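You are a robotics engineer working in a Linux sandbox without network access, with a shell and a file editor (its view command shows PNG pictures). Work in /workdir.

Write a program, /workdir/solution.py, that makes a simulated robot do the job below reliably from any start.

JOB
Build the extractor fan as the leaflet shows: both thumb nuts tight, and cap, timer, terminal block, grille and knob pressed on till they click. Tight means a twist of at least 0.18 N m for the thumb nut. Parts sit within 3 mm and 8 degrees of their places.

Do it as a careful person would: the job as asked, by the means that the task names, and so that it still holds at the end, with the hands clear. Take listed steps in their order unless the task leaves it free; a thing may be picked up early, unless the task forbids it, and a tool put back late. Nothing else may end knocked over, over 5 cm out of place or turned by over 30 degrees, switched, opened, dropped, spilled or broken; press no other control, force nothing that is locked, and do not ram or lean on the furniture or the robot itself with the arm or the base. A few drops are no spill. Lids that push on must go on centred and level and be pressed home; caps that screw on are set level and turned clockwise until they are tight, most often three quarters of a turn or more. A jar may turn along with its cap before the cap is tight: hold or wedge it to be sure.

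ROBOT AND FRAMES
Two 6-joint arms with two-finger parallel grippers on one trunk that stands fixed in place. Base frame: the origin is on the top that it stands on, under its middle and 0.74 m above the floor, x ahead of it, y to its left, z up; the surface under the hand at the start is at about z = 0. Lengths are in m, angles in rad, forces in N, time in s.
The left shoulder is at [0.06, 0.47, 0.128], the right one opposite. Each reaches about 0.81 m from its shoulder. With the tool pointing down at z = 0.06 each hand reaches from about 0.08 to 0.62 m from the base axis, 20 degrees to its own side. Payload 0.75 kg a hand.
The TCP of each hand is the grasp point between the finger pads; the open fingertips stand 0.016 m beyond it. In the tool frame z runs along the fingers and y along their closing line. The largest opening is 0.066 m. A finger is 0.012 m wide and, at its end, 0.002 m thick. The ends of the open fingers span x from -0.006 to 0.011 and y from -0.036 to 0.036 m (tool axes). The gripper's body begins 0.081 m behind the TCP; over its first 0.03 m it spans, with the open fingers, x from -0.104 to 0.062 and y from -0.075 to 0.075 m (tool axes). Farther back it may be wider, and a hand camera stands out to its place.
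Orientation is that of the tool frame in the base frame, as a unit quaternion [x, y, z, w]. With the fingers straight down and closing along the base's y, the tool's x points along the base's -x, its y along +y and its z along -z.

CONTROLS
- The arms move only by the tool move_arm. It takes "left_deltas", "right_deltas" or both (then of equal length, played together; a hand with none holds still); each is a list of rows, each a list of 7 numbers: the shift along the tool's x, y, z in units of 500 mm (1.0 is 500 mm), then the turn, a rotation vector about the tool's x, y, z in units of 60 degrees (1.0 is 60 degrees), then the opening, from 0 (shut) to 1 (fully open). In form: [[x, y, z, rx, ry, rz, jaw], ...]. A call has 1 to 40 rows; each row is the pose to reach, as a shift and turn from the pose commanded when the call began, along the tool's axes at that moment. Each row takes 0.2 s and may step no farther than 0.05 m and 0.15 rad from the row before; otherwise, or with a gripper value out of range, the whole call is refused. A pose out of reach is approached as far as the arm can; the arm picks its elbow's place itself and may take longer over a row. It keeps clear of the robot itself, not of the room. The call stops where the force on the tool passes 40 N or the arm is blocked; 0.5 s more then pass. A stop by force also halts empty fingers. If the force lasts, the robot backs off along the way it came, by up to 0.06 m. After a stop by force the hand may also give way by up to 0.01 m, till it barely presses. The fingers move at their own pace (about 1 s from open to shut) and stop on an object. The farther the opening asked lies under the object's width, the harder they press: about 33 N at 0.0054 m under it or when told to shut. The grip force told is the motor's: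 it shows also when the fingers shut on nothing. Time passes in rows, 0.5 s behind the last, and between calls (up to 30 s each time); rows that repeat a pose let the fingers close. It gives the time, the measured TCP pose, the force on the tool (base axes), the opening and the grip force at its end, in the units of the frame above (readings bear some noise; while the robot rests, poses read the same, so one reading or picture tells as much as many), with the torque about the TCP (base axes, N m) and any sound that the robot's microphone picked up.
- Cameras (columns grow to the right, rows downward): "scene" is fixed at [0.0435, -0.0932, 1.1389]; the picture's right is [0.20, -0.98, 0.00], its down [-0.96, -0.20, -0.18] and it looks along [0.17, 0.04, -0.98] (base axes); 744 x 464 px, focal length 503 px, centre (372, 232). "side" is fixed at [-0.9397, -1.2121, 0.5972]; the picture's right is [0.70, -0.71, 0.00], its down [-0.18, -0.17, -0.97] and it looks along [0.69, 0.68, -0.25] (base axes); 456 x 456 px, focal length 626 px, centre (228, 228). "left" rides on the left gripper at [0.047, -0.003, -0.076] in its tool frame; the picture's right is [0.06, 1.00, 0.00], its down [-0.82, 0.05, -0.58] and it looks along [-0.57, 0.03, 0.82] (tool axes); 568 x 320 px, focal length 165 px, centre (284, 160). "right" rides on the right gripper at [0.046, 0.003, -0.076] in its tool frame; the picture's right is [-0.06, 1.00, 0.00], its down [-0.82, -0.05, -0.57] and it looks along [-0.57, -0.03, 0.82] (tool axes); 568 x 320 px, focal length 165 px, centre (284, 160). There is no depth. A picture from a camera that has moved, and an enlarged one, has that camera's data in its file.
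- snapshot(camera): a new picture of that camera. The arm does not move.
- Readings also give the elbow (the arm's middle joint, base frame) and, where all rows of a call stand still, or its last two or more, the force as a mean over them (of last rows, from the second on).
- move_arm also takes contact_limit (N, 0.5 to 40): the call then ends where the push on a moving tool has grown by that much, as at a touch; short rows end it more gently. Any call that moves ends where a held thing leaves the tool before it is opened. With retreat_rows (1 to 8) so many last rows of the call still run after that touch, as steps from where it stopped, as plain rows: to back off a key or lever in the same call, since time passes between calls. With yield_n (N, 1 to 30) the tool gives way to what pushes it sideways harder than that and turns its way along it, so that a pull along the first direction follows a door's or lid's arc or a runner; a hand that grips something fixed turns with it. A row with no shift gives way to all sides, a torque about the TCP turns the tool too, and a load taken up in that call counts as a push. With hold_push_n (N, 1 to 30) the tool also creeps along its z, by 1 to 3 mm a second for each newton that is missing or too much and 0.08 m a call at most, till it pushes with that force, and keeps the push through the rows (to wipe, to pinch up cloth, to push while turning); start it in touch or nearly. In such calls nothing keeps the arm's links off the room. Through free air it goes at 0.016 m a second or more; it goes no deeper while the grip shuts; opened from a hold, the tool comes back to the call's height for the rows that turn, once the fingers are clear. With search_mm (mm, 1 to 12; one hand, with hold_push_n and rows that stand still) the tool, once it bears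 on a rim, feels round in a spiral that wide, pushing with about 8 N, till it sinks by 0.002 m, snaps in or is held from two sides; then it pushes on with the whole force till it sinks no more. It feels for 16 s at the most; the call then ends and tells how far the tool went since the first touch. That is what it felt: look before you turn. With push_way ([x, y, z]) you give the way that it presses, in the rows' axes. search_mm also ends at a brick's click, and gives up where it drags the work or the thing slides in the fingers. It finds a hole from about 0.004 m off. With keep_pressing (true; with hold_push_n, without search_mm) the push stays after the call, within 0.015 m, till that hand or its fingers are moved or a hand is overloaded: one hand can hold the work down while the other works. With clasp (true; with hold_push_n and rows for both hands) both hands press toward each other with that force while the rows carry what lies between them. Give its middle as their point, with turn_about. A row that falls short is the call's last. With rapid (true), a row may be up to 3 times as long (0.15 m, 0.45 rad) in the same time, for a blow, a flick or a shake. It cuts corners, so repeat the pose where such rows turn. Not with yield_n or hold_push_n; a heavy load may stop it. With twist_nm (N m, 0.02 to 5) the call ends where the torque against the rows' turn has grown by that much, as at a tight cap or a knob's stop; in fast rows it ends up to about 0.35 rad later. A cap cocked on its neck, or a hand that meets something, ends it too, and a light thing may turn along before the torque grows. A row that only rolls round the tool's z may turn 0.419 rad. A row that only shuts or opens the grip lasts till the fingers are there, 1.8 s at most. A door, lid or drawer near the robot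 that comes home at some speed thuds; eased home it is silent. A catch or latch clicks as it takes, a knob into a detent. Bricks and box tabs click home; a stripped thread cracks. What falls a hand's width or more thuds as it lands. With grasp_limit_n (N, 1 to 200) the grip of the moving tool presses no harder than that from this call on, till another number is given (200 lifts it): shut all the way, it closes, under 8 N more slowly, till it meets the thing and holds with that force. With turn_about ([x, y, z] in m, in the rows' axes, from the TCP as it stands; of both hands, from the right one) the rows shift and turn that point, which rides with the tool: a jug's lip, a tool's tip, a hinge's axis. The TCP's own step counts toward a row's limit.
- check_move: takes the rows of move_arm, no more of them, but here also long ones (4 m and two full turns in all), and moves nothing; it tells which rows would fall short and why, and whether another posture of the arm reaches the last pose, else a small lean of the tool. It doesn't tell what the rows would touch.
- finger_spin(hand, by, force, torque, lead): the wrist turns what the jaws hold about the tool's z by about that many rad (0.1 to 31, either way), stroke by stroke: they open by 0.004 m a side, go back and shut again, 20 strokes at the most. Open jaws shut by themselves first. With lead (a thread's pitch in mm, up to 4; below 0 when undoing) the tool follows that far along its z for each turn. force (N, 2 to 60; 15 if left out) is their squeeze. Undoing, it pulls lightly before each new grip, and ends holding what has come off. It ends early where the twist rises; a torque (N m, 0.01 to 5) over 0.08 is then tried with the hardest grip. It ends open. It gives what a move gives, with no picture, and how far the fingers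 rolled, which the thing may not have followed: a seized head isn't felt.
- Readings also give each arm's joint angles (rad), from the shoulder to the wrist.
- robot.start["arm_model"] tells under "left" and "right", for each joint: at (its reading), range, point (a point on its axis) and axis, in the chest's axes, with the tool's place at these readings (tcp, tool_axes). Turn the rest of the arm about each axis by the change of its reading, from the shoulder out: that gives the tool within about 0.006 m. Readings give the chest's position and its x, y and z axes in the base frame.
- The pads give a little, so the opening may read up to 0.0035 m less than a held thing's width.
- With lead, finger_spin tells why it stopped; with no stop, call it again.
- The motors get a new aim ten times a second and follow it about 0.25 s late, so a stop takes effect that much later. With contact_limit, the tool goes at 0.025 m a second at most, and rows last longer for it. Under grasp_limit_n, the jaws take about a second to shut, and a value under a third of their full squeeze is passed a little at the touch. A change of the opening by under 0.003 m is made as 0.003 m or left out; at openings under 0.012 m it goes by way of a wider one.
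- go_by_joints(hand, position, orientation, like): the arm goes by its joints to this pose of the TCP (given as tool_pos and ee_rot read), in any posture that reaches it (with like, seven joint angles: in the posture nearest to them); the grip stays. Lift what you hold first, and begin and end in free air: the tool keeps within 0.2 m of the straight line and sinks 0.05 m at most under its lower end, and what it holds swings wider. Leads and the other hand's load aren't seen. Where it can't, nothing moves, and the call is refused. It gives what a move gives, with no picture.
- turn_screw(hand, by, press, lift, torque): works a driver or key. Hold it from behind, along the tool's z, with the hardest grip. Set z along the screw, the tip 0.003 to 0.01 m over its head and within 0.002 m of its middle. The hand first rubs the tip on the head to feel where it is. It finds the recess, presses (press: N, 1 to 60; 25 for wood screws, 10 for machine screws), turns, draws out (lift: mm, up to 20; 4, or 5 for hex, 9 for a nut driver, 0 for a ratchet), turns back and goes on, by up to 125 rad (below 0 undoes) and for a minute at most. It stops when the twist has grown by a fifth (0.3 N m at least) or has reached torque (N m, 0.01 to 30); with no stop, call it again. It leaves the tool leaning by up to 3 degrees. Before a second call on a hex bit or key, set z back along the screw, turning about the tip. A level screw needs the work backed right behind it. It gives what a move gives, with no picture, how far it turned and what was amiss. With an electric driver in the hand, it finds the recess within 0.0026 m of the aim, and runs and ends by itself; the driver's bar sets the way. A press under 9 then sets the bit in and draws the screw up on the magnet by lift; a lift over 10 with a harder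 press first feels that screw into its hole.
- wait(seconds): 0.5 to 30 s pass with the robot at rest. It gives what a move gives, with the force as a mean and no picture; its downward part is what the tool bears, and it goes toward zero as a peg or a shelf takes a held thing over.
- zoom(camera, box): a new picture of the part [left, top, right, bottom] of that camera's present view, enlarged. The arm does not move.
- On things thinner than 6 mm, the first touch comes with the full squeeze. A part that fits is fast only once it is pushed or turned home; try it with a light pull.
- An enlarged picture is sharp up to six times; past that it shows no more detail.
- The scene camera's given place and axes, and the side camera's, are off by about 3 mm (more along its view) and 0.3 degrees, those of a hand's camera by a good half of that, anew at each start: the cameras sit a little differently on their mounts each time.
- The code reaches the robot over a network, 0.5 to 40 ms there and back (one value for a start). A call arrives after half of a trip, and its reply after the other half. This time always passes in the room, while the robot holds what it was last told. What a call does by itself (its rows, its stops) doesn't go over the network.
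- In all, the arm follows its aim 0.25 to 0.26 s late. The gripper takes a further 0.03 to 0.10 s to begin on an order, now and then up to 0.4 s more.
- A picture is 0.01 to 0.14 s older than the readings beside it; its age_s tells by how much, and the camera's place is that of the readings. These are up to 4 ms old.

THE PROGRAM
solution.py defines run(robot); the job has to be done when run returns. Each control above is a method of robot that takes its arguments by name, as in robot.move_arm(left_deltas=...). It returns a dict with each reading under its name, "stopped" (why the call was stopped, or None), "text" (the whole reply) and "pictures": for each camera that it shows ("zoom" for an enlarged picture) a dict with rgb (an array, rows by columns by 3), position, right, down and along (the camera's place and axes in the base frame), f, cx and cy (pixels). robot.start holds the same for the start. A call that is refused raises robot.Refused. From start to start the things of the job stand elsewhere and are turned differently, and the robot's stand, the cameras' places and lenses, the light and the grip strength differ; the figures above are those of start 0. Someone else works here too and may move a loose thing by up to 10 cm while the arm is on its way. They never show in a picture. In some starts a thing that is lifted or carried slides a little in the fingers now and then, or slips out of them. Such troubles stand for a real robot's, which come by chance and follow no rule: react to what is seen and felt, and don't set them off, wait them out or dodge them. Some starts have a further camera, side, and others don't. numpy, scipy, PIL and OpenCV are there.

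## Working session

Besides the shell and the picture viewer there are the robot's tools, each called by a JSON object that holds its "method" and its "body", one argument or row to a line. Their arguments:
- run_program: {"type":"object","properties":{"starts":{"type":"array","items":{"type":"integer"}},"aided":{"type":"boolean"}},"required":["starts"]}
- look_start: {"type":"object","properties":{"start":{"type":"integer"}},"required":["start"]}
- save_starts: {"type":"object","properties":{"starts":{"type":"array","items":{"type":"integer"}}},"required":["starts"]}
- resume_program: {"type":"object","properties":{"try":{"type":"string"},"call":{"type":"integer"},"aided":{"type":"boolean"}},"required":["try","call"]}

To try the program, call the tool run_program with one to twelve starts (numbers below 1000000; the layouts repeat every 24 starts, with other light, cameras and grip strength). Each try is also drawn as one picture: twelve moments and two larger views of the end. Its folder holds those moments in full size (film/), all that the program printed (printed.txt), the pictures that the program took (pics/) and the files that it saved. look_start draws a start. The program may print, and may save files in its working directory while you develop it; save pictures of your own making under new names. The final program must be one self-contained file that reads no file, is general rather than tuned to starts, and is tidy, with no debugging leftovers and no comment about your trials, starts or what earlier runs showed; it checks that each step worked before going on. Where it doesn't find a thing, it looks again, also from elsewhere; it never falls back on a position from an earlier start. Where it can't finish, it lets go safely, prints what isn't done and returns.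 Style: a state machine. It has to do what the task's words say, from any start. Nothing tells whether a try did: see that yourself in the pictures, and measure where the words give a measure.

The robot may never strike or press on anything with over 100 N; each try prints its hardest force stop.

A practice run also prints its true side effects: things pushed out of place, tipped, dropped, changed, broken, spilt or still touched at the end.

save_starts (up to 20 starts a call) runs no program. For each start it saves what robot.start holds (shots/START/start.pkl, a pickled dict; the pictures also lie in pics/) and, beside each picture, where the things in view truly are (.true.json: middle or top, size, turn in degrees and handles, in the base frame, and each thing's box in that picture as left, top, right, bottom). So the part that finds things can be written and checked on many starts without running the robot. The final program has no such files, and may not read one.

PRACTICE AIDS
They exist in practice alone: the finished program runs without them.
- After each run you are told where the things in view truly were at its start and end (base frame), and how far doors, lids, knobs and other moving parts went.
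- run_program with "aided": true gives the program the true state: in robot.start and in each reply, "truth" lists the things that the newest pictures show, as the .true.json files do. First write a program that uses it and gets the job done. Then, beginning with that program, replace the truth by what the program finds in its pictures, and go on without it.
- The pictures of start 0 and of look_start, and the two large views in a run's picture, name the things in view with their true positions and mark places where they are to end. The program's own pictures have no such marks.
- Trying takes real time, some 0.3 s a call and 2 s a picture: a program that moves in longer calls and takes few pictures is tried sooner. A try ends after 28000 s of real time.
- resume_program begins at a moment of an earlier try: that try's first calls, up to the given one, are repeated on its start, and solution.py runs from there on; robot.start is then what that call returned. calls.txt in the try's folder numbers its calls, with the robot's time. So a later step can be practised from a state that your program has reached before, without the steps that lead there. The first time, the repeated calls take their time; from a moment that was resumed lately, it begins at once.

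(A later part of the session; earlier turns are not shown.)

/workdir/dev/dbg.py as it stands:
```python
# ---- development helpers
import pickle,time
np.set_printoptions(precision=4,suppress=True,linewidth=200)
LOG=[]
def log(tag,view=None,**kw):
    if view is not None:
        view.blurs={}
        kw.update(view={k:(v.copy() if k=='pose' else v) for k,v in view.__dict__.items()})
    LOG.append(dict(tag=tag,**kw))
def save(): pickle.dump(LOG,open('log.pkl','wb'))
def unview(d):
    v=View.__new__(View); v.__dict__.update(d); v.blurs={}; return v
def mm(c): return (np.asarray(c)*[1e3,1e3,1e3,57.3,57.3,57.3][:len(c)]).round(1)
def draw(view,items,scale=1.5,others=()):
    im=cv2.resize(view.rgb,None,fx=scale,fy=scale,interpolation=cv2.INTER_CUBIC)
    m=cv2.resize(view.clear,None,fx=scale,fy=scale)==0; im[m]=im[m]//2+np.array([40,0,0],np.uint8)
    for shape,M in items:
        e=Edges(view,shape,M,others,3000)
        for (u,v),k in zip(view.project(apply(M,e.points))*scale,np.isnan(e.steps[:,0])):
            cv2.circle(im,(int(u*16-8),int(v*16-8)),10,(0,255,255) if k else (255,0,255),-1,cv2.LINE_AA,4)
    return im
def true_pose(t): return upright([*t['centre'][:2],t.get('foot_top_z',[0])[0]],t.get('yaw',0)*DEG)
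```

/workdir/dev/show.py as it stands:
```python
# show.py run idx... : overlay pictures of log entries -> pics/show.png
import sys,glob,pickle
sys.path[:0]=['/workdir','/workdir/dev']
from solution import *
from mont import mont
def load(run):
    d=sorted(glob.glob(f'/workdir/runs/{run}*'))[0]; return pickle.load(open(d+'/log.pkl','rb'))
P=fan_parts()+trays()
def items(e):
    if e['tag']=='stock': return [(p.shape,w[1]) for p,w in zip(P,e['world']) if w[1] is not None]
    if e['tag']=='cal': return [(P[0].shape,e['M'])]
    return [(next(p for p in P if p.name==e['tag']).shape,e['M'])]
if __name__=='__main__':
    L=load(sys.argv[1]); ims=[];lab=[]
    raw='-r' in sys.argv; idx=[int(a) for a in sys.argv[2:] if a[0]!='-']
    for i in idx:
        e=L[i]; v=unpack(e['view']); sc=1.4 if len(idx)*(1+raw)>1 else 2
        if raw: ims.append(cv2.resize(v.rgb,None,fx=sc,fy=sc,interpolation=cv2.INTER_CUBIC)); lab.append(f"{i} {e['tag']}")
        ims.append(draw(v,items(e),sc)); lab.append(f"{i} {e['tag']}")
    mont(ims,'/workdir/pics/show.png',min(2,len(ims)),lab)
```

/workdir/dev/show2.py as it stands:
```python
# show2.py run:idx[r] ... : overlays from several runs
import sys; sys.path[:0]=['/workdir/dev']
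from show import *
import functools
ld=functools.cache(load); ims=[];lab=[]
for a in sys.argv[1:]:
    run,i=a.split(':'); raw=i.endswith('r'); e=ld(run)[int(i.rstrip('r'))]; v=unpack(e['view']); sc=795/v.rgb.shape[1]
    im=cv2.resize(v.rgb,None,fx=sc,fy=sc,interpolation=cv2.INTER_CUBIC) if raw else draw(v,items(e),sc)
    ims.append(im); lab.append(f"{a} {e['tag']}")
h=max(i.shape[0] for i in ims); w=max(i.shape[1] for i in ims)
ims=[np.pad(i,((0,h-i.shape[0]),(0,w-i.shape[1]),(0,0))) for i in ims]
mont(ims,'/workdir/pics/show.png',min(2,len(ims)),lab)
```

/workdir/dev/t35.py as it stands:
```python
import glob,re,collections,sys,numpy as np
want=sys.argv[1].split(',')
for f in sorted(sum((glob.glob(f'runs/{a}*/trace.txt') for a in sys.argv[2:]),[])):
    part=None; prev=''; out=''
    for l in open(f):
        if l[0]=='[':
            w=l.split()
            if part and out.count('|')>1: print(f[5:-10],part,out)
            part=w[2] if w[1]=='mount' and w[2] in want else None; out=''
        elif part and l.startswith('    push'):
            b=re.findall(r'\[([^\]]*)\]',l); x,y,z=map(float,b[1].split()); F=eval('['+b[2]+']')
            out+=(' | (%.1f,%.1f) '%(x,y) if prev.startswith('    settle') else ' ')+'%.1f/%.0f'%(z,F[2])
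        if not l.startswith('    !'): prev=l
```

```bash
cd /workdir; python dev/t35.py motor 036 | cut -c1-330; grep -B45 -A3 "motor: it does not" runs/036_start37/trace.txt | grep -E "load|see|grip" | cut -c1-110 | head -22; echo; sed -n '/survey capacitor/,/pick capacitor/p' runs/036_start51/trace.txt | cut -c1-190 | head -50; for s in 31 39; do grep -B7 -A5 "filter pad: the" runs/036_start$s/trace.txt | cut -c1-130; done
```

```text
036_start24 motor  | (0.9,-0.7) 6.5/12 | (-0.3,1.0) 2.9/1 0.1/10
036_start35 motor  | (0.7,-1.6) 6.7/9 | (0.1,0.3) 3.2/2 0.6/6
036_start37 motor  | (0.7,-0.9) 6.2/10 | (0.3,0.1) 5.2/9 | (-0.3,0.5) 6.1/12 | (-0.0,0.5) 8.9/12 | (0.3,-0.1) 8.5/14 | (-0.2,0.4) 8.7/14 | (0.5,-1.6) 9.4/16 | (0.2,-0.3) 8.9/16
036_start37 motor  | (0.4,-0.4) 5.8/7 | (-0.1,0.6) 3.1/1 -0.2/5
    see 25 motor 0.93 [ 0.   0.1 -0.9 -0.1 -0.  -0. ]
    grip 0.0409 32.8
    load 26 motor 0.76 (0.73) [-0.9 -0.2  1.4  0.1  0.1 -0. ]
    load 27 motor 0.83 (0.83) [ 0.7 -0.  -1.1  0.  -0.1 -0. ]
    see 28 back plate 0.86 [ 0.5  0.3 -0.1  0.   0.   0. ]
    see 29 back plate 0.82 [-0.2 -0.2  0.3 -0.   0.  -0. ]
    load 30 motor 0.80 (0.85) [ 0.   0.1 -0.8  0.  -0.1 -0. ]
    see 31 back plate 0.82 [ 0.2  0.2 -0.3 -0.  -0.   0.1]
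    load 32 motor 0.76 (0.84) [-0.   0.3  0.2 -0.1 -0.3  0. ]
    see 33 back plate 0.81 [-0.4  0.5  0.5 -0.  -0.   0.1]
    load 34 motor 0.74 (0.83) [ 1.  -0.2 -1.5 -0.  -0.1 -0. ]
    see 35 back plate 0.81 [-0.1 -0.1 -0.3 -0.  -0.   0. ]
    load 36 motor 0.77 (0.83) [ 1.1 -0.1 -1.4  0.1  0.  -0. ]
    see 37 back plate 0.81 [ 0.3 -0.2  0.3 -0.  -0.  -0. ]
    load 38 motor 0.78 (0.81) [-0.5  0.1 -0.1  0.1 -0.1 -0. ]
    see 39 back plate 0.82 [-0.3  0.2 -0.2  0.  -0.   0. ]
    load 40 motor 0.84 (0.83) [ 0.9 -0.4 -0.3 -0.  -0.1  0. ]
    see 41 back plate 0.81 [ 0.1 -0.1 -0.2 -0.   0.  -0. ]
    load 42 motor 0.86 (0.86) [-0.2  0.   0.1 -0.  -0.1 -0. ]
    see 43 back plate 0.82 [ 0.1 -0.2  0.2 -0.   0.   0. ]
    load 44 motor 0.77 (0.86) [-0.5  0.3 -0.4  0.1 -0.1 -0. ]
    load 45 motor 0.82 (0.92) [-1.8 -0.1  2.2 -0.  -8.2 -0.1]

[237] survey capacitor t=378
    stock 77 []
[240] inspect capacitor t=384
    rec 78 capacitor 1 [('0.27', 'c0.86', [-0.0, -0.0, 1.0])] [-0.7 -3.  -0.8]
capacitor: it is not where it was seen
[242] recover capacitor t=389
[242] survey capacitor t=389
    stock 79 []
[244] inspect capacitor t=394
    rec 80 capacitor 1 [('0.32', 'c0.96', [-0.0, 1.0, -0.0]), ('0.22', 'c0.17', [-0.0, -0.0, 1.0])] [ 8.6  2.6 -3. ]
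    rec 81 capacitor 2 [('0.31', 'c0.84', [-0.0, 1.0, -0.0]), ('0.18', 'c0.60', [-0.0, 0.0, 1.0])] [ 9.   3.2 -3.5]
capacitor: it is not where it was seen
[248] recover capacitor t=406
[248] survey capacitor t=406
    stock 82 []
[250] inspect capacitor t=413
    rec 83 capacitor 1 [('0.53', 'c0.52', [-0.0, 1.0, -0.0]), ('0.28', 'c0.27', [-0.0, -0.0, 1.0])] [-10.5 -10.7   7.2]
[252] plan capacitor t=419
capacitor: there is no way to take it
[252] recover capacitor t=419
[252] survey capacitor t=419
    stock 84 []
[254] inspect capacitor t=425
    rec 85 capacitor 1 [('0.27', 'c0.26', [-0.0, -0.0, 1.0])] [10.4  7.8  0.3]
capacitor: it is not where it was seen
[256] recover capacitor t=430
[256] survey capacitor t=430
    stock 86 []
[258] inspect capacitor t=435
    rec 87 capacitor 1 [('0.84', 'c0.76', [-0.0, 0.0, 1.0]), ('0.27', 'c0.75', [0.0, 1.0, -0.0])] [-0.1  0.9 -2.1]
[260] plan capacitor t=441
[260] pick capacitor t=441
[763] survey filter pad t=1307
    stock 177 [('thumb nut', None), ('thumb nut', None)]
[768] inspect filter pad t=1321
    rec 178 filter pad 1 [('0.69', 'c0.95', [-0.0, 0.0, 1.0])] [-0.9 -2.6 -1.9]
[770] plan filter pad t=1325
[770] pick filter pad t=1325
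    see 179 filter pad 0.08 0.11 [0. 0. 0. 0. 0. 0.]
filter pad: the filter pad is not where it was
[772] recover filter pad t=1330
[772] survey filter pad t=1330
    stock 180 [('thumb nut', None), ('thumb nut', None), ('filter pad', [297.0, -200.0])]
[774] inspect filter pad t=1334
    rec 181 filter pad 1 [('0.79', 'c0.99', [-0.0, -0.0, 1.0])] [ 0.1 -1.6 -1.3]
    settle 1.6 0.5 [-0.4 -0.3  0.5 -0.2  0.1 -0. ]
    push 2.5 1.5 [ 0.2  0.6 -2.5  0.2 -0.   0.1]  [0.1, 1.7, 4.8]
[778] inspect filter pad t=1313
    rec 175 filter pad 1 [('0.93', 'c0.92', [0.0, 0.0, 1.0])] [0.7 0.5 0.2]
[780] plan filter pad t=1316
[780] pick filter pad t=1316
    see 176 filter pad 0.05 0.05 [0. 0. 0. 0. 0. 0.]
filter pad: the filter pad is not where it was
[785] recover filter pad t=1329
[785] survey filter pad t=1329
    stock 177 [('thumb nut', None), ('thumb nut', None), ('filter pad', [105.0, 8.0])]
[788] inspect filter pad t=1337
    rec 178 filter pad 1 [('0.94', 'c0.90', [0.0, -0.0, 1.0])] [ 0.7 -3.3  0.1]
```

```bash
cd /workdir; python dev/show2.py 036_start51:78 036_start51:83 036_start51:87 036_start51:77 036_start37:44 036_start37:45
```

```text
(no output)
```

View /workdir/pics/show.png

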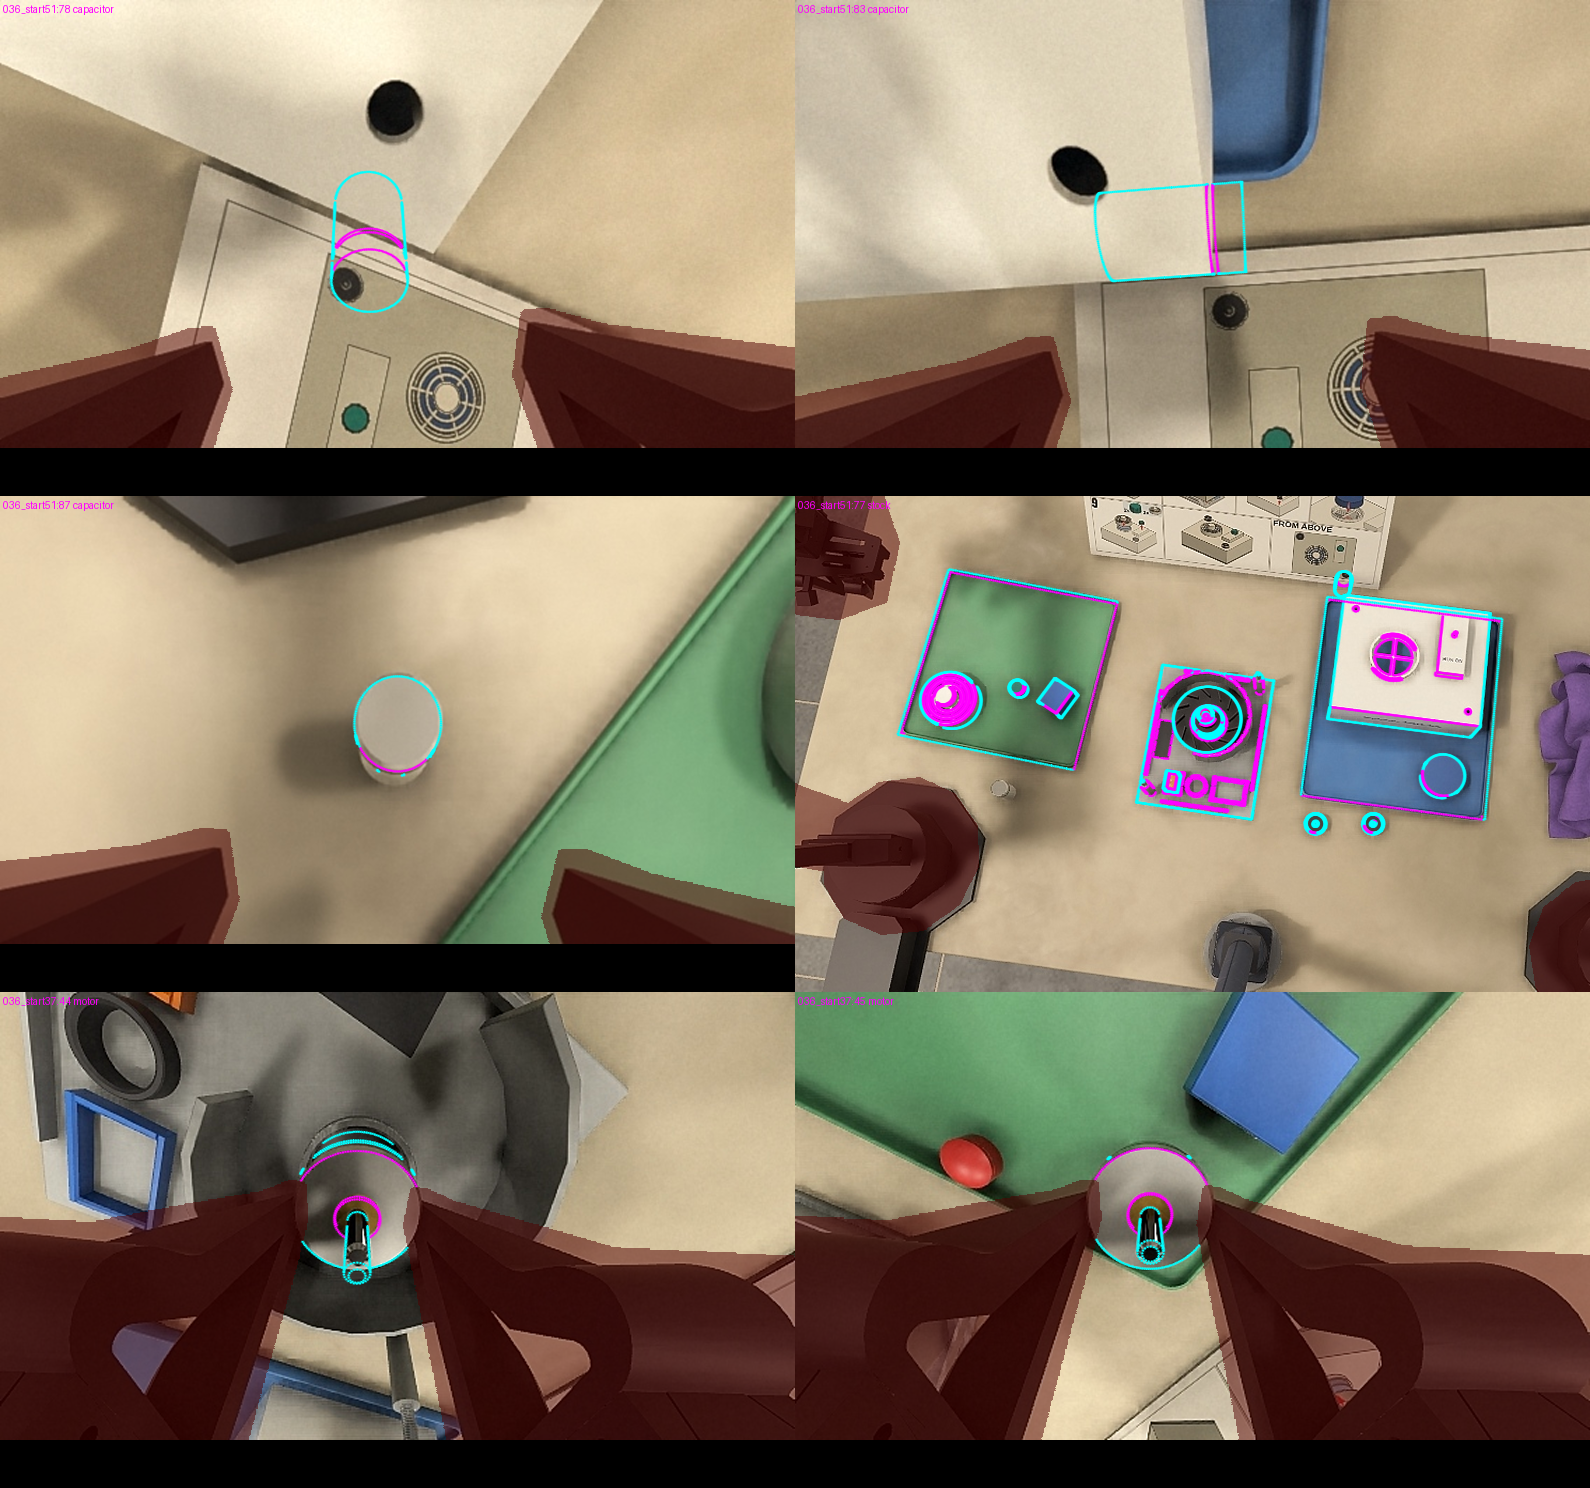

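```bash
cd /workdir; wc -l src/*.py; cat mk.sh; cat src/e_parts.py
```

```text
   78 src/a_math.py
  343 src/b_vision.py
   98 src/c_shapes.py
  344 src/d_arm.py
  225 src/e_parts.py
  361 src/f_bench.py
  454 src/g_job.py
 1903 total
#!/bin/bash
# mk.sh [run call]: a traced program, optionally resuming at a state of an earlier run
cd /workdir; cat src/[a-z]_*.py dev/dbg.py > dev/core.py; cat dev/core.py dev/trace.py > solution.py
if [ -n "$1" ]; then python - "$@" <<'P'
import sys,pickle,glob,zlib,base64
d=sorted(glob.glob(f'runs/{sys.argv[1]}*'))[0]; S,st=pickle.load(open(d+'/states.pkl','rb'))
c=[s for s in S if s[0]==int(sys.argv[2]) and (len(sys.argv)<4 or s[1]==sys.argv[3])][0]
open('solution.py','a').write('import zlib,base64\nRESUME=zlib.decompress(base64.b64decode(%r))\n'%base64.b64encode(zlib.compress(pickle.dumps((*c,st)))))
print(d,c[:2])
P
fi
[ -f dev/extra.py ] && cat dev/extra.py >> solution.py
python -c "import solution"
# ---------------------------------------------------------------- what is known of the things

QUARTER_X, QUARTER_Y = turn([np.pi / 2, 0, 0]), turn([0, np.pi / 2, 0])


class Part:
    """A thing, and where it is: on the table, in a hand or on another part (sizes are given in mm).

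    pinch, width: the point at which it is gripped, and how wide it is there.
    on, seat: the part that takes it, and its place on that part.
    entry: how far above its seat it meets its socket or shaft.
    short: how far above its seat the fingers let it go.
    sides: in how many turns about its height it looks alike (0: it is round)."""

    def __init__(self, name, shape, colour, size, pinch, width=None, on=None, seat=(0, 0, 0), entry=0, short=0,
                 sides=0, clicks=False, soft=False):
        self.name, self.shape, self.colour, self.size = name, shape, colour, np.array(size) * MM
        self.pinch, self.width = np.array(pinch) * MM, (width or size[0]) * MM
        self.on, self.seat, self.entry, self.short = on, np.array(seat) * MM, entry * MM, short * MM
        self.sides, self.clicks, self.soft = sides, clicks, soft
        self.host, self.local = None, None
        self.fast = False       # it has clicked home, or is screwed tight
        self.upset = False      # something has gone wrong with it, so it may have fallen over
        self.ruled_out = []     # places where it seemed to be, but was not

    @property
    def pose(self):
        return self.local if self.host is None else self.host.pose @ self.local

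    @property
    def known(self):
        return self.local is not None and getattr(self.host, 'known', True)

    def put(self, pose, host=None):
        self.host, self.local = host, pose if host is None else inv(host.pose) @ pose

    def lose(self):
        self.host = self.local = None
        self.upset = True

    @property
    def middle(self):
        return apply(self.pose, self.size * UP / 2)

    def corners(self, margin=0., pose=None):
        signs = np.array(list(itertools.product((-1, 1), repeat=3)))
        return apply(self.pose if pose is None else pose, signs * (self.size / 2 + margin) + self.size * UP / 2)

    def footprint(self, margin):
        """Points all over the ground that it covers, in its own frame."""
        x, y = (np.linspace(-half, half, int(half / .005)) for half in self.size[:2] / 2 + margin)
        return np.array(list(itertools.product(x, y, [0.])))

    def width_along(self, way):
        """How wide it is between fingers that close this way, given in its own frame."""
        return self.size[np.abs(way).argmax()] if self.sides == 2 else self.width

    def on_seat(self):
        """Whether it has entered its socket or shaft, if not all the way."""
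        local = inv(self.on.pose) @ self.pose
        *aside, height = local[:3, 3] - self.seat
        turned = abs(wrapped(yaw_of(local) * self.sides)) / max(self.sides, 1)
        return norm(aside) < .0025 and max(tilt_of(local), turned) < 7 * DEG and height < self.entry

    def distances(self, points, limit):
        """How far these points are from the part, up to limit."""
        local = apply(inv(self.pose), points)
        near = (np.abs(local - self.size * UP / 2) < self.size / 2 + limit).all(1)
        distances = np.full(len(points), limit)
        if near.any():
            distances[near] = np.minimum(self.shape.distance(local[near]), limit)
        return distances

    def resting(self, spot, axes):
        """The pose in which it rests on this spot, turned as these axes tell."""
        middle = spot + np.abs(axes[2]) @ self.size / 2 * UP
        return frame(axes, middle - axes[:, 2] * self.size[2] / 2)

    def attitudes(self):
        """The turns in which to look for it, in a list for each face that it may rest on."""
        if not self.sides:
            lying = [turn_z(yaw * DEG) @ QUARTER_X for yaw in range(0, 360, 20)]
            return [[np.eye(3)], lying] if self.upset and self.size[0] < .05 else [[np.eye(3)]]
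        leans = [np.eye(3), QUARTER_X, QUARTER_Y] if self.sides == 2 else [np.eye(3)]
        step = 15 if self.sides == 2 else 5
        return [[turn_z(yaw * DEG) @ lean for yaw in range(0, 360 // self.sides, step)] for lean in leans]


def fan_parts():
    """The fan's parts, in the leaflet's order."""
    plate = Part('back plate', plate_shape(), (144, 140, 128), (200, 160, 80), (28.3, -1, 26), 3, sides=1)
    motor = Part('motor', motor_shape(), (210, 202, 180), (42, 42, 51), (0, 0, 16),
                 on=plate, seat=(*AXIS, 6), entry=7.1)
    impeller = Part('impeller', impeller_shape(), (63, 62, 58), (92, 92, 19), (0, 0, 11), 26,
                    on=motor, seat=(0, 0, 24), entry=27)
    cap = Part('cap', cap_shape(), (206, 72, 62), (20, 20, 14), (0, 0, 8.5),
               on=motor, seat=(0, 0, 42.5), entry=8.5, clicks=True)
    terminal = Part('terminal block', terminal_shape(), (220, 125, 50), (24, 16, 28), (0, 0, 19),
                    on=plate, seat=(66, -33, 6), entry=8.1, sides=2, clicks=True)
    capacitor = Part('capacitor', capacitor_shape(), (220, 213, 193), (22, 22, 38), (0, 0, 26),
                     on=plate, seat=(66, -2, 6), entry=10.2)
    timer = Part('timer', timer_shape(), (75, 120, 189), (26, 40, 32), (0, 0, 21),
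                 on=plate, seat=(66, 43, 6), entry=8.8, sides=2, clicks=True)
    hood = Part('hood', hood_shape(), (240, 235, 215), (200, 160, 85), (52, 0, 72.5), 35.5,
                on=plate, seat=(0, 0, 6), entry=15, sides=1)
    nuts = [Part('thumb nut', add_nut(Shape(.5)), (75, 73, 68), (27, 27, 15), (0, 0, 10),
                 on=plate, seat=(*stud, 68), entry=12, short=5.5) for stud in STUDS]
    pad = Part('filter pad', pad_shape(), (80, 107, 151), (58, 58, 18), (0, 0, 13),
               on=hood, seat=(*AXIS, 60), entry=9, short=6, soft=True)
    knob = Part('knob', knob_shape(), (75, 168, 148), (22, 22, 14), (0, 0, 8.5),
                on=hood, seat=(*KNOB_SHAFT, 76), entry=9, clicks=True)
    grille = Part('grille', grille_shape(), (225, 220, 200), (76, 76, 35.5), (0, 0, 29.5), 29,
                  on=hood, seat=(*AXIS, 62), entry=7, clicks=True)
    return [plate, motor, impeller, cap, terminal, capacitor, timer, hood, *nuts, pad, knob, grille]


def trays():
    return [Part(name, tray_shape(length, colour), colour, (length, 250, 12), (0, 0, 4), sides=sides)
            for name, length, colour, sides in (('green tray', 250, (101, 144, 104), 4),
                                                ('blue tray', 290, (100, 140, 180), 1))]


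def surroundings():
    """The robot's own feet and mast, and the far end of the table, where the leaflet leans."""
    shape = Shape().lathe([(48, 0), (48, 40), (32, 40), (32, 600), (0, 600)], DARK, outlined=False)
    for y in (-470, 470):
        shape.lathe([(105, 0), (105, 30), (100, 30), (100, 190), (0, 190)], DARK, 60, y, outlined=False)
    for step in range(6):
        shape.box(720 + 30 * step, 0, 400, 1200, 0, 45 * (step + 1), DARK, edges='')
    part = Part('surroundings', shape, DARK, (2000, 2000, 600), (0, 0, 0))
    part.put(np.eye(4))
    return part


# ---------------------------------------------------------------- finding things

TABLE = (200, 185, 150)
CELL = .002
FIELD = np.stack(np.meshgrid(np.arange(.03, .55, CELL), np.arange(-.42, .62, CELL), 0., indexing='ij'), -1)[:, :, 0]


def tone(rgb):
    """Brightness and two colour ratios, all as logarithms."""
    log = np.log(np.asarray(rgb, 'f4') + 15)
    return np.stack([log.mean(-1), log[..., 0] - log[..., 1], log[..., 2] - log[..., 1]], -1)


def likeness(tones, colour):
    wanted = tone(colour)
    spread = .05 + .22 * norm(wanted[1:])
    return np.exp(-.5 * np.square((tones - wanted) / [.45, spread, spread]).sum(-1))


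def tint_of(view):
    """What the light and the camera add to each tone, judged by the table's top."""
    tones = tone(view.rgb[::4, ::4]).reshape(-1, 3) - tone(TABLE)
    table = tones[(np.abs(tones) < [.45, .12, .15]).all(1)]
    return np.median(table, 0) if len(table) > 200 else np.zeros(3)


def colour_match(view, part, pose):
    """How like the part's colour the picture is where the part would show."""
    corners = view.project(apply(pose, part.shape.points[::7]))
    inside = corners.mean(0) + np.vstack([share * (corners - corners.mean(0)) for share in (.3, .5, .7)])
    return np.percentile(likeness(tone(view.sample(inside, .7)) - tint_of(view), part.colour), 75)


def likely_spots(view, part, ground, count):
    """Where on the ground the picture shows a patch of the part's size and colour: (score, spot)."""
    sizes = np.sort(part.size)[1:] if part.sides == 2 else part.size[:2]
    inner = min(sizes) / 2 - .003
    outer = (norm(sizes) if part.sides else sizes[0]) / 2 + .003
    pixels = view.project(ground + (part.pinch[2] + .005) * UP)
    rgb = view.sample(pixels, .7)
    seen = view.shows(pixels.reshape(-1, 2)).reshape(rgb.shape[:2])
    alike = (likeness(tone(rgb) - view.tint, part.colour) * seen).astype('f4')
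    disc = cv2.getStructuringElement(cv2.MORPH_ELLIPSE, (2 * int(inner / CELL) + 1,) * 2)
    fill = cv2.filter2D(alike, -1, disc / disc.sum(), borderType=cv2.BORDER_CONSTANT)
    steps = []
    for way in (turn_z(k * np.pi / 6)[:2, 0] / CELL for k in range(12)):
        a, b = (np.roll(rgb, np.round(way * radius).astype(int), (0, 1)) for radius in (inner, outer))
        step = np.abs(a - b).sum(-1) / ((a + b).sum(-1) / 2 + 180)
        steps.append(step / (step + .06))
    score, spots = fill * np.sort(steps, 0)[:7].mean(0) ** 2, []
    for _ in range(count):
        cell = np.unravel_index(score.argmax(), score.shape)
        spots.append((score[cell], ground[cell]))
        score[norm(FIELD - FIELD[cell], axis=2) < outer] = 0
    return [(score, spot) for score, spot in spots if score > max(.015, .25 * spots[0][0])]


def recognise(view, part, spot, reach, others=()):
    """Fits of the part within about reach of this spot, one for each face that it may rest on.

    Returns a list of (score, pose), the best first."""
    pixels, fits = reach * view.focal / norm(view.pose[:3, 3] - spot), []
    for turns in part.attitudes():
        guesses = []
        for axes in turns:
            pose = part.resting(spot, axes)
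            score, shift = best_shift(view, part.shape, pose, pixels, others)
            height = spot[2] + part.size[2] / 2
            pixel = view.project([*spot[:2], height])
            change = view.at_height(pixel + shift, height) - view.at_height(pixel, height)
            guesses.append((score, frame(axes, pose[:3, 3] + change)))
        tries = [fit([view], part.shape, pose, (.01, .01, .002, .002, .002, .2), (8, 6, 4, 3, 2.5, 2.5), others)
                 for _, pose in best_first(guesses)[:2 if part.sides == 2 else 4]]
        fits.append(best_first([(score, pose) for pose, score, _ in tries])[0])
    return best_first(fits)


def search(view, part, ground, others=()):
    """The places where the picture may show the part: (score, pose), the best first."""
    count, reach = (2, .06) if part.size[0] > .1 else (5, .008)
    found = []
    for patch, spot in likely_spots(view, part, ground, count):
        score, pose = recognise(view, part, spot, reach, others)[0]
        found.append((score * np.sqrt(patch), pose))
    return best_first(found)


def best_first(results):
    return sorted(results, key=lambda result: -result[0])
```

```bash
cd /workdir; cat src/f_bench.py
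```

```text
# ---------------------------------------------------------------- the bench: seeing and planning

HEADROOM = .025             # a hand and its load cross the table this far above the tallest thing
ELBOW_ROOM = .008           # nearer than this, a thing counts as in the way
ON_TABLE = (.005, .005, .002, .003, .003, .05)      # doubts about a pose: shifts and turns
IN_HAND = (.003, .003, .003, .006, .006, .03)
ASKEW = (.004, .004, .004, .05, .05, .05)
RIM = .009                  # a fallen part may lie this high, across the rim of a socket or a tray
SEEN = .4                   # the least share of its edges by which a hand's camera knows a part
ALIKE = .1                  # the least likeness of its colour
# Where the hand looks at the back plate from, to calibrate itself: yaw, lean, height, distance.
CALIBRATION_VIEWS = ((0, 10, .2, .06), (55, 0, .17, .02), (130, 0, .16, .02), (55, 25, .16, .1),
                     (0, -20, .15, -.04), (-55, 20, .16, .09), (-130, 0, .16, .02), (-15, 30, .15, .12))
TIPPING_LEANS = (-40, -35, -30, 50, 55, 60)         # leans of a grip that can tip a part by a quarter turn
STEEP = -.45                # the fingers point down at least this much
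SPOTS = np.array(list(itertools.product(np.arange(.1, .47, .02), np.arange(-.3, .53, .02), [0.])))
RING = np.array([turn_z(k * np.pi / 24)[:, 0] for k in range(48)])
NO_LOAD = np.zeros((0, 3))


def bearing(vector):
    return np.arctan2(vector[1], vector[0])


def easiest_first(ways):
    return sorted(ways, key=lambda way: way[0])


def stands(part):
    return tilt_of(part.pose) < 30 * DEG


class Bench:
    """The arms and the things before them."""

    def __init__(self, robot):
        self.robot = robot
        self.arms = self.left, self.right = Arm(robot, 'left'), Arm(robot, 'right')
        self.parts, self.trays, self.fixed = fan_parts(), trays(), surroundings()
        self.plate, self.hood, self.nuts = self.parts[0], self.parts[7], self.parts[8:10]
        self.scene, self.scene_fix = View(robot.start['pictures']['scene']), np.eye(4)

    def things(self, *skip):
        return [p for p in self.parts + self.trays if p.known and p not in skip]

    def neighbours(self, part):
        """The shapes and poses of the parts that may hide some of this one."""
        return [(p.shape, p.pose) for p in self.things(part, *self.trays)
                if norm(p.middle - part.middle) < (norm(p.size) + norm(part.size)) / 2 + .03]

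    def floor_under(self, points, *skip):
        """These points, set on what lies there: the table, a tray, or the fan."""
        flat, eye = np.reshape(points, (-1, 3)) * [1, 1, 0], 50 * UP
        for part in self.things(*skip):
            if part in (self.plate, self.hood, *self.trays) or isinstance(part.host, Part):
                local = apply(inv(part.pose), flat) * [1, 1, 0]
                over = (np.abs(local) < part.size / 2).all(1)
                height = part.pose[2, 3] + eye[2] * (1 - part.shape.cast(eye, local[over] - eye)[0])
                flat[over, 2] = np.maximum(flat[over, 2], height)
        return flat.reshape(np.shape(points))

    def floor_of(self, part):
        """The spot that a part rests on."""
        if part in self.trays or part is self.plate:
            return part.middle * [1, 1, 0]
        heights = self.floor_under(part.middle + .008 * RING, part)[:, 2]
        return np.array([*part.middle[:2], np.median(heights)])

    def face_of(self, part):
        """The part by which this one is seen: the hood stands for the back plate that it covers."""
        return self.hood if part is self.plate and self.hood.host is part else part

    def merge_into_hood(self, nut):
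        """From now on see a tight nut as a mark of the hood: it shows better than the hood's white edges."""
        add_nut(self.hood.shape, *(nut.seat - self.hood.seat) / MM)
        nut.local = None

    def put_by_face(self, part, pose):
        face = self.face_of(part)
        part.put(pose if face is part else pose @ inv(face.local), part.host)

    # -- seeing

    def scene_view(self):
        view = photograph(self.robot, 'scene', self.scene, FIELD[[0, 0, -1, -1], [0, -1, 0, -1]])
        view.pose = self.scene_fix @ view.told
        for hull in self.left.hulls() + self.right.hulls():
            view.cover(hull)
        return view

    def take_stock(self, view):
        """Check that each loose thing is still at its place, and look for those that are not."""
        loose = [self.hood, *self.trays] + sorted(self.parts[:7] + self.parts[8:], key=lambda p: -p.size[:2].prod())
        missing = [p for p in loose if p.host is None and not (p.known and self.still_there(view, p))]
        if self.plate in missing and self.plate.known:
            missing.remove(self.plate)
            self.find(view, self.plate)
        for part in missing:
            part.local = None
        for part in self.things(*self.trays):
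            view.cover(apply(part.pose, part.shape.points))
        for part in missing:
            if self.find(view, part) and part not in self.trays:
                view.cover(apply(self.face_of(part).pose, self.face_of(part).shape.points))

    def still_there(self, view, part):
        if part in self.trays:
            return True
        face = self.face_of(part)
        pose, score, _ = fit([view], face.shape, face.pose, ON_TABLE, (4, 3, 2.5), self.neighbours(face))
        return score > .42 and norm(between(face.pose, pose)[:2]) < .007

    def find(self, view, part):
        """Look for a part all over a picture; tells whether it seems to be there."""
        face, view.tint = self.face_of(part), tint_of(view)
        ground = FIELD + .002 * UP
        if part.size[0] < .1:
            ground[..., 2] = cv2.medianBlur(self.floor_under(FIELD)[..., 2].astype('f4'), 5)
        taken = part.ruled_out + [apply(nut.on.pose, nut.seat) for nut in self.nuts if nut.fast]
        for score, pose in search(view, face, ground):
            if score > .15 and all(norm((pose[:3, 3] - spot)[:2]) > .015 for spot in taken):
                self.put_by_face(part, pose)
                part.put(part.resting(self.floor_of(part), part.pose[:3, :3]))
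                return True
        return False

    def identify(self, views, part, guesses=()):
        """Fit a loose part to close views in each way that it may rest, also askew or on its seat.

        Returns the fits that differ, as (score, pose) with the best first, and all poses tried."""
        others, guesses = self.neighbours(part), list(guesses)
        for rise in (0, RIM) if part.upset else (0,):
            guesses += [pose for _, pose in recognise(views[-1], part, self.floor_of(part) + rise * UP, .012, others)]
        tries = [(pose, ON_TABLE, 0) for pose in guesses] + [(part.pose, ASKEW, .12)]
        seat = part.on.pose @ upright(part.seat + part.entry / 3 * UP)
        if norm((seat - part.pose)[:2, 3]) < .02:
            tries.append((seat, ASKEW, 0))
        results, fits = [], []
        for guess, doubt, penalty in tries:
            pose, score, _ = fit(views, part.shape, guess, doubt, others=others)
            if colour_match(views[-1], part, pose) > ALIKE:
                results.append((score - penalty, pose))
        for score, pose in best_first(results):
            if all(np.abs(np.abs(pose[2, :3]) - np.abs(other[2, :3])).max() > .5 for _, other in fits):
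                fits.append((score, pose))
        return fits, guesses

    def measure(self, arm, part, doubt, view=None):
        """Refine a part's pose with a hand's camera; what is mounted on it follows."""
        face = self.face_of(part)
        view = view or arm.look(face.corners(.008))
        others, pose = self.neighbours(face), face.pose
        best = fit([view], face.shape, pose, doubt, others=others)
        if best[1] < .6:
            reach = .012 * view.focal / norm(view.pose[:3, 3] - face.middle)
            guess = shifted_in(view, pose, best_shift(view, face.shape, pose, reach, others)[1])
            second = fit([view], face.shape, guess, doubt, others=others, prior=pose)
            best = second if second[1] > best[1] + .05 else best
        if best[1] < SEEN:
            raise Trouble(f'the {face.name} is not where it was')
        self.put_by_face(part, best[0])

    def measure_load(self, arm, part):
        """See how a part sits in the fingers: it may have slid in them, or swung about the pads."""
        view = arm.look(part.corners(.014))
        pose, pads, closing = part.pose, apply(arm.pose, PADS), arm.pose[:3, 1]
        shape = part.shape
        if part.soft:
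            shape = Squashed(shape, closing @ pose[:3, :3], np.clip(arm.opening / part.width, .5, 1))
        swing = np.r_[np.cross(closing, pose[:3, 3] - pads), closing]
        slid = np.c_[np.diag(IN_HAND), .1 * swing]
        reach = .008 * view.focal / norm(view.pose[:3, 3] - pads)
        steady, score, _ = fit([view], shape, pose, IN_HAND)
        fits = [(score, .05, steady)]
        for sinkings in ((0,), (.008, .016, .024)):
            guesses = [raised(frame(turn(closing * angle), pads) @ frame(None, -pads) @ pose, -sinking)
                       for angle in np.arange(-4, 5) * .07 for sinking in sinkings]
            for _, shift, guess in best_first([(*best_shift(view, shape, g, reach), g) for g in guesses])[:3]:
                found, score, _ = fit([view], shape, shifted_in(view, guess, shift), slid, prior=guess)
                change = between(pose, found)
                fits.append((score, -.8 * abs(change[3:] @ closing) - 5 * abs(change[2]), found))
            if max(score + odds for score, odds, _ in fits) > .55:
                break
        # A pose that hides many of the part's edges explains less of the picture.
        shown = np.array([len(Edges(view, shape, found)) + 1 for *_, found in fits])
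        _, score, found = best_first([(odds + (score - SEEN) * share, score, found)
                                      for (score, odds, found), share in zip(fits, np.minimum(shown / shown[0], 1))])[0]
        if score < SEEN:
            raise Trouble('it is not in the fingers as it was')
        part.put(found, arm)

    def calibrate(self, arm, doubt):
        """Look at the back plate from all round, to learn where the hand truly is."""
        plate, rough, sightings = self.plate, self.plate.pose, []
        ahead, arm.flaws = bearing(rough[:3, 3] - arm.shoulder), 0 * arm.flaws
        for yaw, lean, height, back in CALIBRATION_VIEWS:
            yaw = ahead + yaw * DEG
            point = rough[:3, 3] + height * UP - back * turn_z(yaw)[:, 0]
            poses = [tool_pose(point - pull * turn_z(ahead)[:, 0], yaw, lean * DEG) for pull in np.arange(0, .2, .02)]
            arm.travel(next((pose for pose in poses if arm.reaches(raised(pose, .02), .05)), poses[-1]))
            view, pose = arm.look(plate.corners(.01)), plate.pose
            if len(sightings) < 3:
                guesses = [moved(pose, np.array([0, 0, rise, 0, 0, spin]))
                           for rise in (-.012, 0, .012) for spin in np.arange(-2, 3) * .05]
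                _, shift, pose = max(((*best_shift(view, plate.shape, guess, 30 if sightings else 50), guess)
                                      for guess in guesses), key=lambda result: result[0])
                pose = shifted_in(view, pose, shift)
            pose, score, covariance = fit([view], plate.shape, pose, [.02] * 3 + [.1] * 3, (8, 6, 4, 2.5, 2.5))
            if score > .42:
                weight = inv(np.linalg.cholesky(covariance + np.diag(np.repeat([.0003, .0025], 3) ** 2)))
                sightings.append((view.joints, inv(view.pose) @ pose, weight))
                pose, misfits = arm.calibrate(sightings, rough, doubt)
                plate.put(pose)
        if len(sightings) < 5 or misfits.max() > 6:
            raise Trouble(f'the {arm.side} hand could not calibrate itself on the back plate')

    def correct_scene(self, seen_at):
        """Set the scene camera right by the back plate, which it saw at seen_at and whose true pose is known now."""
        view, plate = self.scene_view(), self.plate
        pose, score, _ = fit([view], plate.shape, seen_at, (.02, .02, .015, .001, .001, .02), (6, 4, 3, 2.5, 2.5))
        if score < .3 or norm(view.project(pose[:3, 3]) - view.project(seen_at[:3, 3])) > 4:
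            raise Trouble('it has been moved')
        self.scene_fix = plate.pose @ inv(pose) @ self.scene_fix
        for part in self.things(plate):
            part.local = None

    def top_is_marked(self, arm, part):
        """Whether the block's face at its top bears the screws or dots of its true top."""
        view = arm.look(part.corners(.008))
        self.measure(arm, part, ON_TABLE, view)
        long_side = np.eye(3)[part.size[:2].argmax()]
        line = np.linspace(-.4, .4, 40)[:, None] * part.size * long_side + part.size * UP
        beside = .36 * part.size * np.cross(UP, long_side)
        middle, *sides = (tone(view.sample(view.project(apply(part.pose, line + k * beside)), 1.))
                          for k in (0, -1, 1))
        return (norm((middle - np.median(np.vstack(sides), 0))[:, 1:], axis=1) > .3).mean() > .15

    # -- planning

    def crowding(self, points, *skip):
        """How close these points come to things; infinite where they touch."""
        distances = np.array([np.minimum(points[:, 2], ELBOW_ROOM)] + [
            part.distances(points, ELBOW_ROOM) for part in [self.fixed, *self.things(*skip)]])
        return np.square(1 - distances / ELBOW_ROOM).sum() if distances.min() > .0007 else np.inf

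    def cruising(self, pose, load=NO_LOAD):
        """The pose raised until the hand and its load (points in the tool's frame) pass over everything."""
        tops = [p.pose[2, 3] + p.size[2] for p in self.things() if not isinstance(p.host, Arm)]
        lowest = (np.vstack([hand_points(FULL_OPENING), load]) @ pose[2, :3]).min() + pose[2, 3]
        return raised(pose, max(max([.08, *tops]) + HEADROOM - lowest, 0))

    def cost(self, arm, pose, opening, *skip, load=NO_LOAD, margin=.15):
        """How awkward a pose of the hand is; infinite where it can't be had."""
        strain = arm.strain(pose, margin)
        if strain == np.inf or not (arm.clears_mast(pose) and arm.reaches(self.cruising(pose, load), margin)):
            return np.inf
        return strain + self.crowding(apply(pose, hand_points(round(opening, 3))), *skip)

    def building_site(self):
        """A free place for the back plate, with the hood's box toward the robot."""
        plate, wanted = self.plate, np.array([.275, .095, 0])
        offsets = itertools.product(np.arange(-4, 5) * .01, np.arange(-5, 6) * .01, [0])
        for offset in sorted(offsets, key=norm):
            pose = upright(wanted + offset, np.pi)
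            studs = [self.cruising(hand_at(apply(pose, nut.seat))) for nut in self.nuts]
            if (all(self.left.reaches(raised(stud, .01), .1) for stud in studs)
                    and self.crowding(apply(pose, plate.footprint(.01) + .009 * UP), plate) == 0):
                return pose
        raise Trouble('there is no room for it')

    def viewpoint(self, arm, point, distance, yaws=np.arange(0, 360, 30) * DEG, leans=(0, 25, 45, -20)):
        """The cost and the pose of the easiest view of a point."""
        poses = [hand_at(point, yaw, lean * DEG) @ frame(None, (-.015, 0, -distance))
                 for yaw in yaws for lean in leans]
        return easiest_first([(self.cost(arm, pose, FULL_OPENING), pose) for pose in poses])[0]

    def grips(self, arm, part, leans):
        """The ways to take a part: (cost, tool pose in the part's frame, opening), the easiest first."""
        pose, ways = part.pose, []
        point = apply(pose, part.pinch)
        if not stands(part):
            point = apply(pose, min(part.pinch[2], part.size[2] / 2 + .002) * UP)
            point[2] = max(point[2], self.floor_of(part)[2] + .0115)
        if part.sides:
            flat = [k for k in range(1 if part.sides == 1 else 3) if abs(pose[2, k]) < .5]
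            yaws = [bearing(pose[:3, k]) + side * np.pi / 2 for k in flat for side in (1, -1)]
        elif stands(part):
            yaws = np.arange(0, 360, 15) * DEG
        else:
            yaws = [bearing(side * pose[:3, 2]) for side in (1, -1)]
        for yaw, lean in itertools.product(yaws, leans):
            tool = hand_at(point, yaw, lean * DEG)
            width = part.width_along(tool[:3, 1] @ pose[:3, :3])
            if arm.drawn_in(self.cruising(tool, apply(inv(tool), part.corners())), .15) is None:
                continue
            for gap, rise, penalty in ((.006, 0, 0), (.003, 0, 3), (.004, .004, 6)):
                opening = min(width + 2 * gap, FULL_OPENING)
                cost = self.cost(arm, raised(tool, rise), opening) + penalty
                if cost < np.inf:
                    ways.append((cost, inv(pose) @ raised(tool, rise), opening))
                    break
        return easiest_first(ways)

    def easiest_seat(self, arm, part, grip, opening, margin=.15):
        """The cost and the pose, on the part that takes it, of the easiest way round to mount a part."""
        step, load = 360 // part.sides if part.sides else 15, part.corners(pose=inv(grip))
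        seats, base = [upright(part.seat, yaw * DEG) for yaw in range(0, 360, step)], raised(part.on.pose, part.short)
        return easiest_first([(self.cost(arm, base @ seat @ grip, opening, part, load=load, margin=margin), seat)
                              for seat in seats])[0]

    def way_to_seat(self, part, arms):
        """The easiest way to take a standing part straight to its seat: (arm, grip, opening) or None."""
        lean_sets = [[0]] if part.short else [[0], [20, -20, 25, -25, 30, -30]]
        for leans, arm in itertools.product(lean_sets, arms):
            ways, seat_costs = [], {}
            for cost, grip, opening in self.grips(arm, part, leans):
                kind = grip.tobytes() if part.sides else round(grip[2, 0], 2)
                if kind not in seat_costs:
                    seat_costs[kind] = self.easiest_seat(arm, part, grip, opening)[0]
                ways.append((cost + seat_costs[kind], grip, opening))
            if ways and easiest_first(ways)[0][0] < np.inf:
                return arm, *easiest_first(ways)[0][1:]
        return None

    def leads_on(self, part, pose):
        """Whether the left hand could mount the part from this pose, or at least stand it up."""
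        before = part.pose
        part.put(pose)
        if stands(part):
            good = self.way_to_seat(part, [self.left]) is not None
        else:
            good = any(cost < 9 and grip[2, 2] < STEEP for cost, grip, _ in self.grips(self.left, part, TIPPING_LEANS))
        part.put(before)
        return good

    def free_spots(self, part):
        """Places on the table or a tray, handy for the left arm, with room for a part."""
        radius = norm(np.sort(part.size)[1:]) / 2 if part.sides or not stands(part) else part.size[0] / 2
        around = np.vstack([RING * r for r in np.arange(radius + .02, 0, -.008)]) + .009 * UP
        span = norm((SPOTS - self.left.shoulder)[:, :2], axis=1)
        floors = self.floor_under(SPOTS[(span > .27) & (span < .53), None] + (radius + .012) * RING[::6], part)
        level = floors[(np.ptp(floors[..., 2], axis=1) < MM) & (floors[:, 0, 2] < .005)].mean(1)
        return [spot for spot in level if self.crowding(around + spot, part) < 1]

    def way_to_spot(self, arm, part, attitudes, leans):
        """The easiest way to set a part down in one of these attitudes, so that it can go on from there.

        Returns (arm, grip, opening, pose) or None."""
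        grips = [way for way in self.grips(arm, part, leans)
                 if any((axes @ way[1][:3, 2])[2] < STEEP for axes in attitudes)][:4]
        ways = []
        for spot, axes in itertools.product(self.free_spots(part) if grips else [], attitudes):
            pose, effort = part.resting(spot, axes), 2 * norm(spot - part.middle)
            ways += [(effort + cost + arm.strain(pose @ grip), grip, opening, pose)
                     for cost, grip, opening in grips if (pose @ grip)[2, 2] < STEEP]
        ways = [(least + self.cost(arm, pose @ grip, opening, part) - arm.strain(pose @ grip), grip, opening, pose)
                for least, grip, opening, pose in easiest_first(ways)[:1200] if least < np.inf]
        return next(((arm, grip, opening, pose) for cost, grip, opening, pose in easiest_first(ways)[:60]
                     if cost < np.inf and self.leads_on(part, pose)), None)
```

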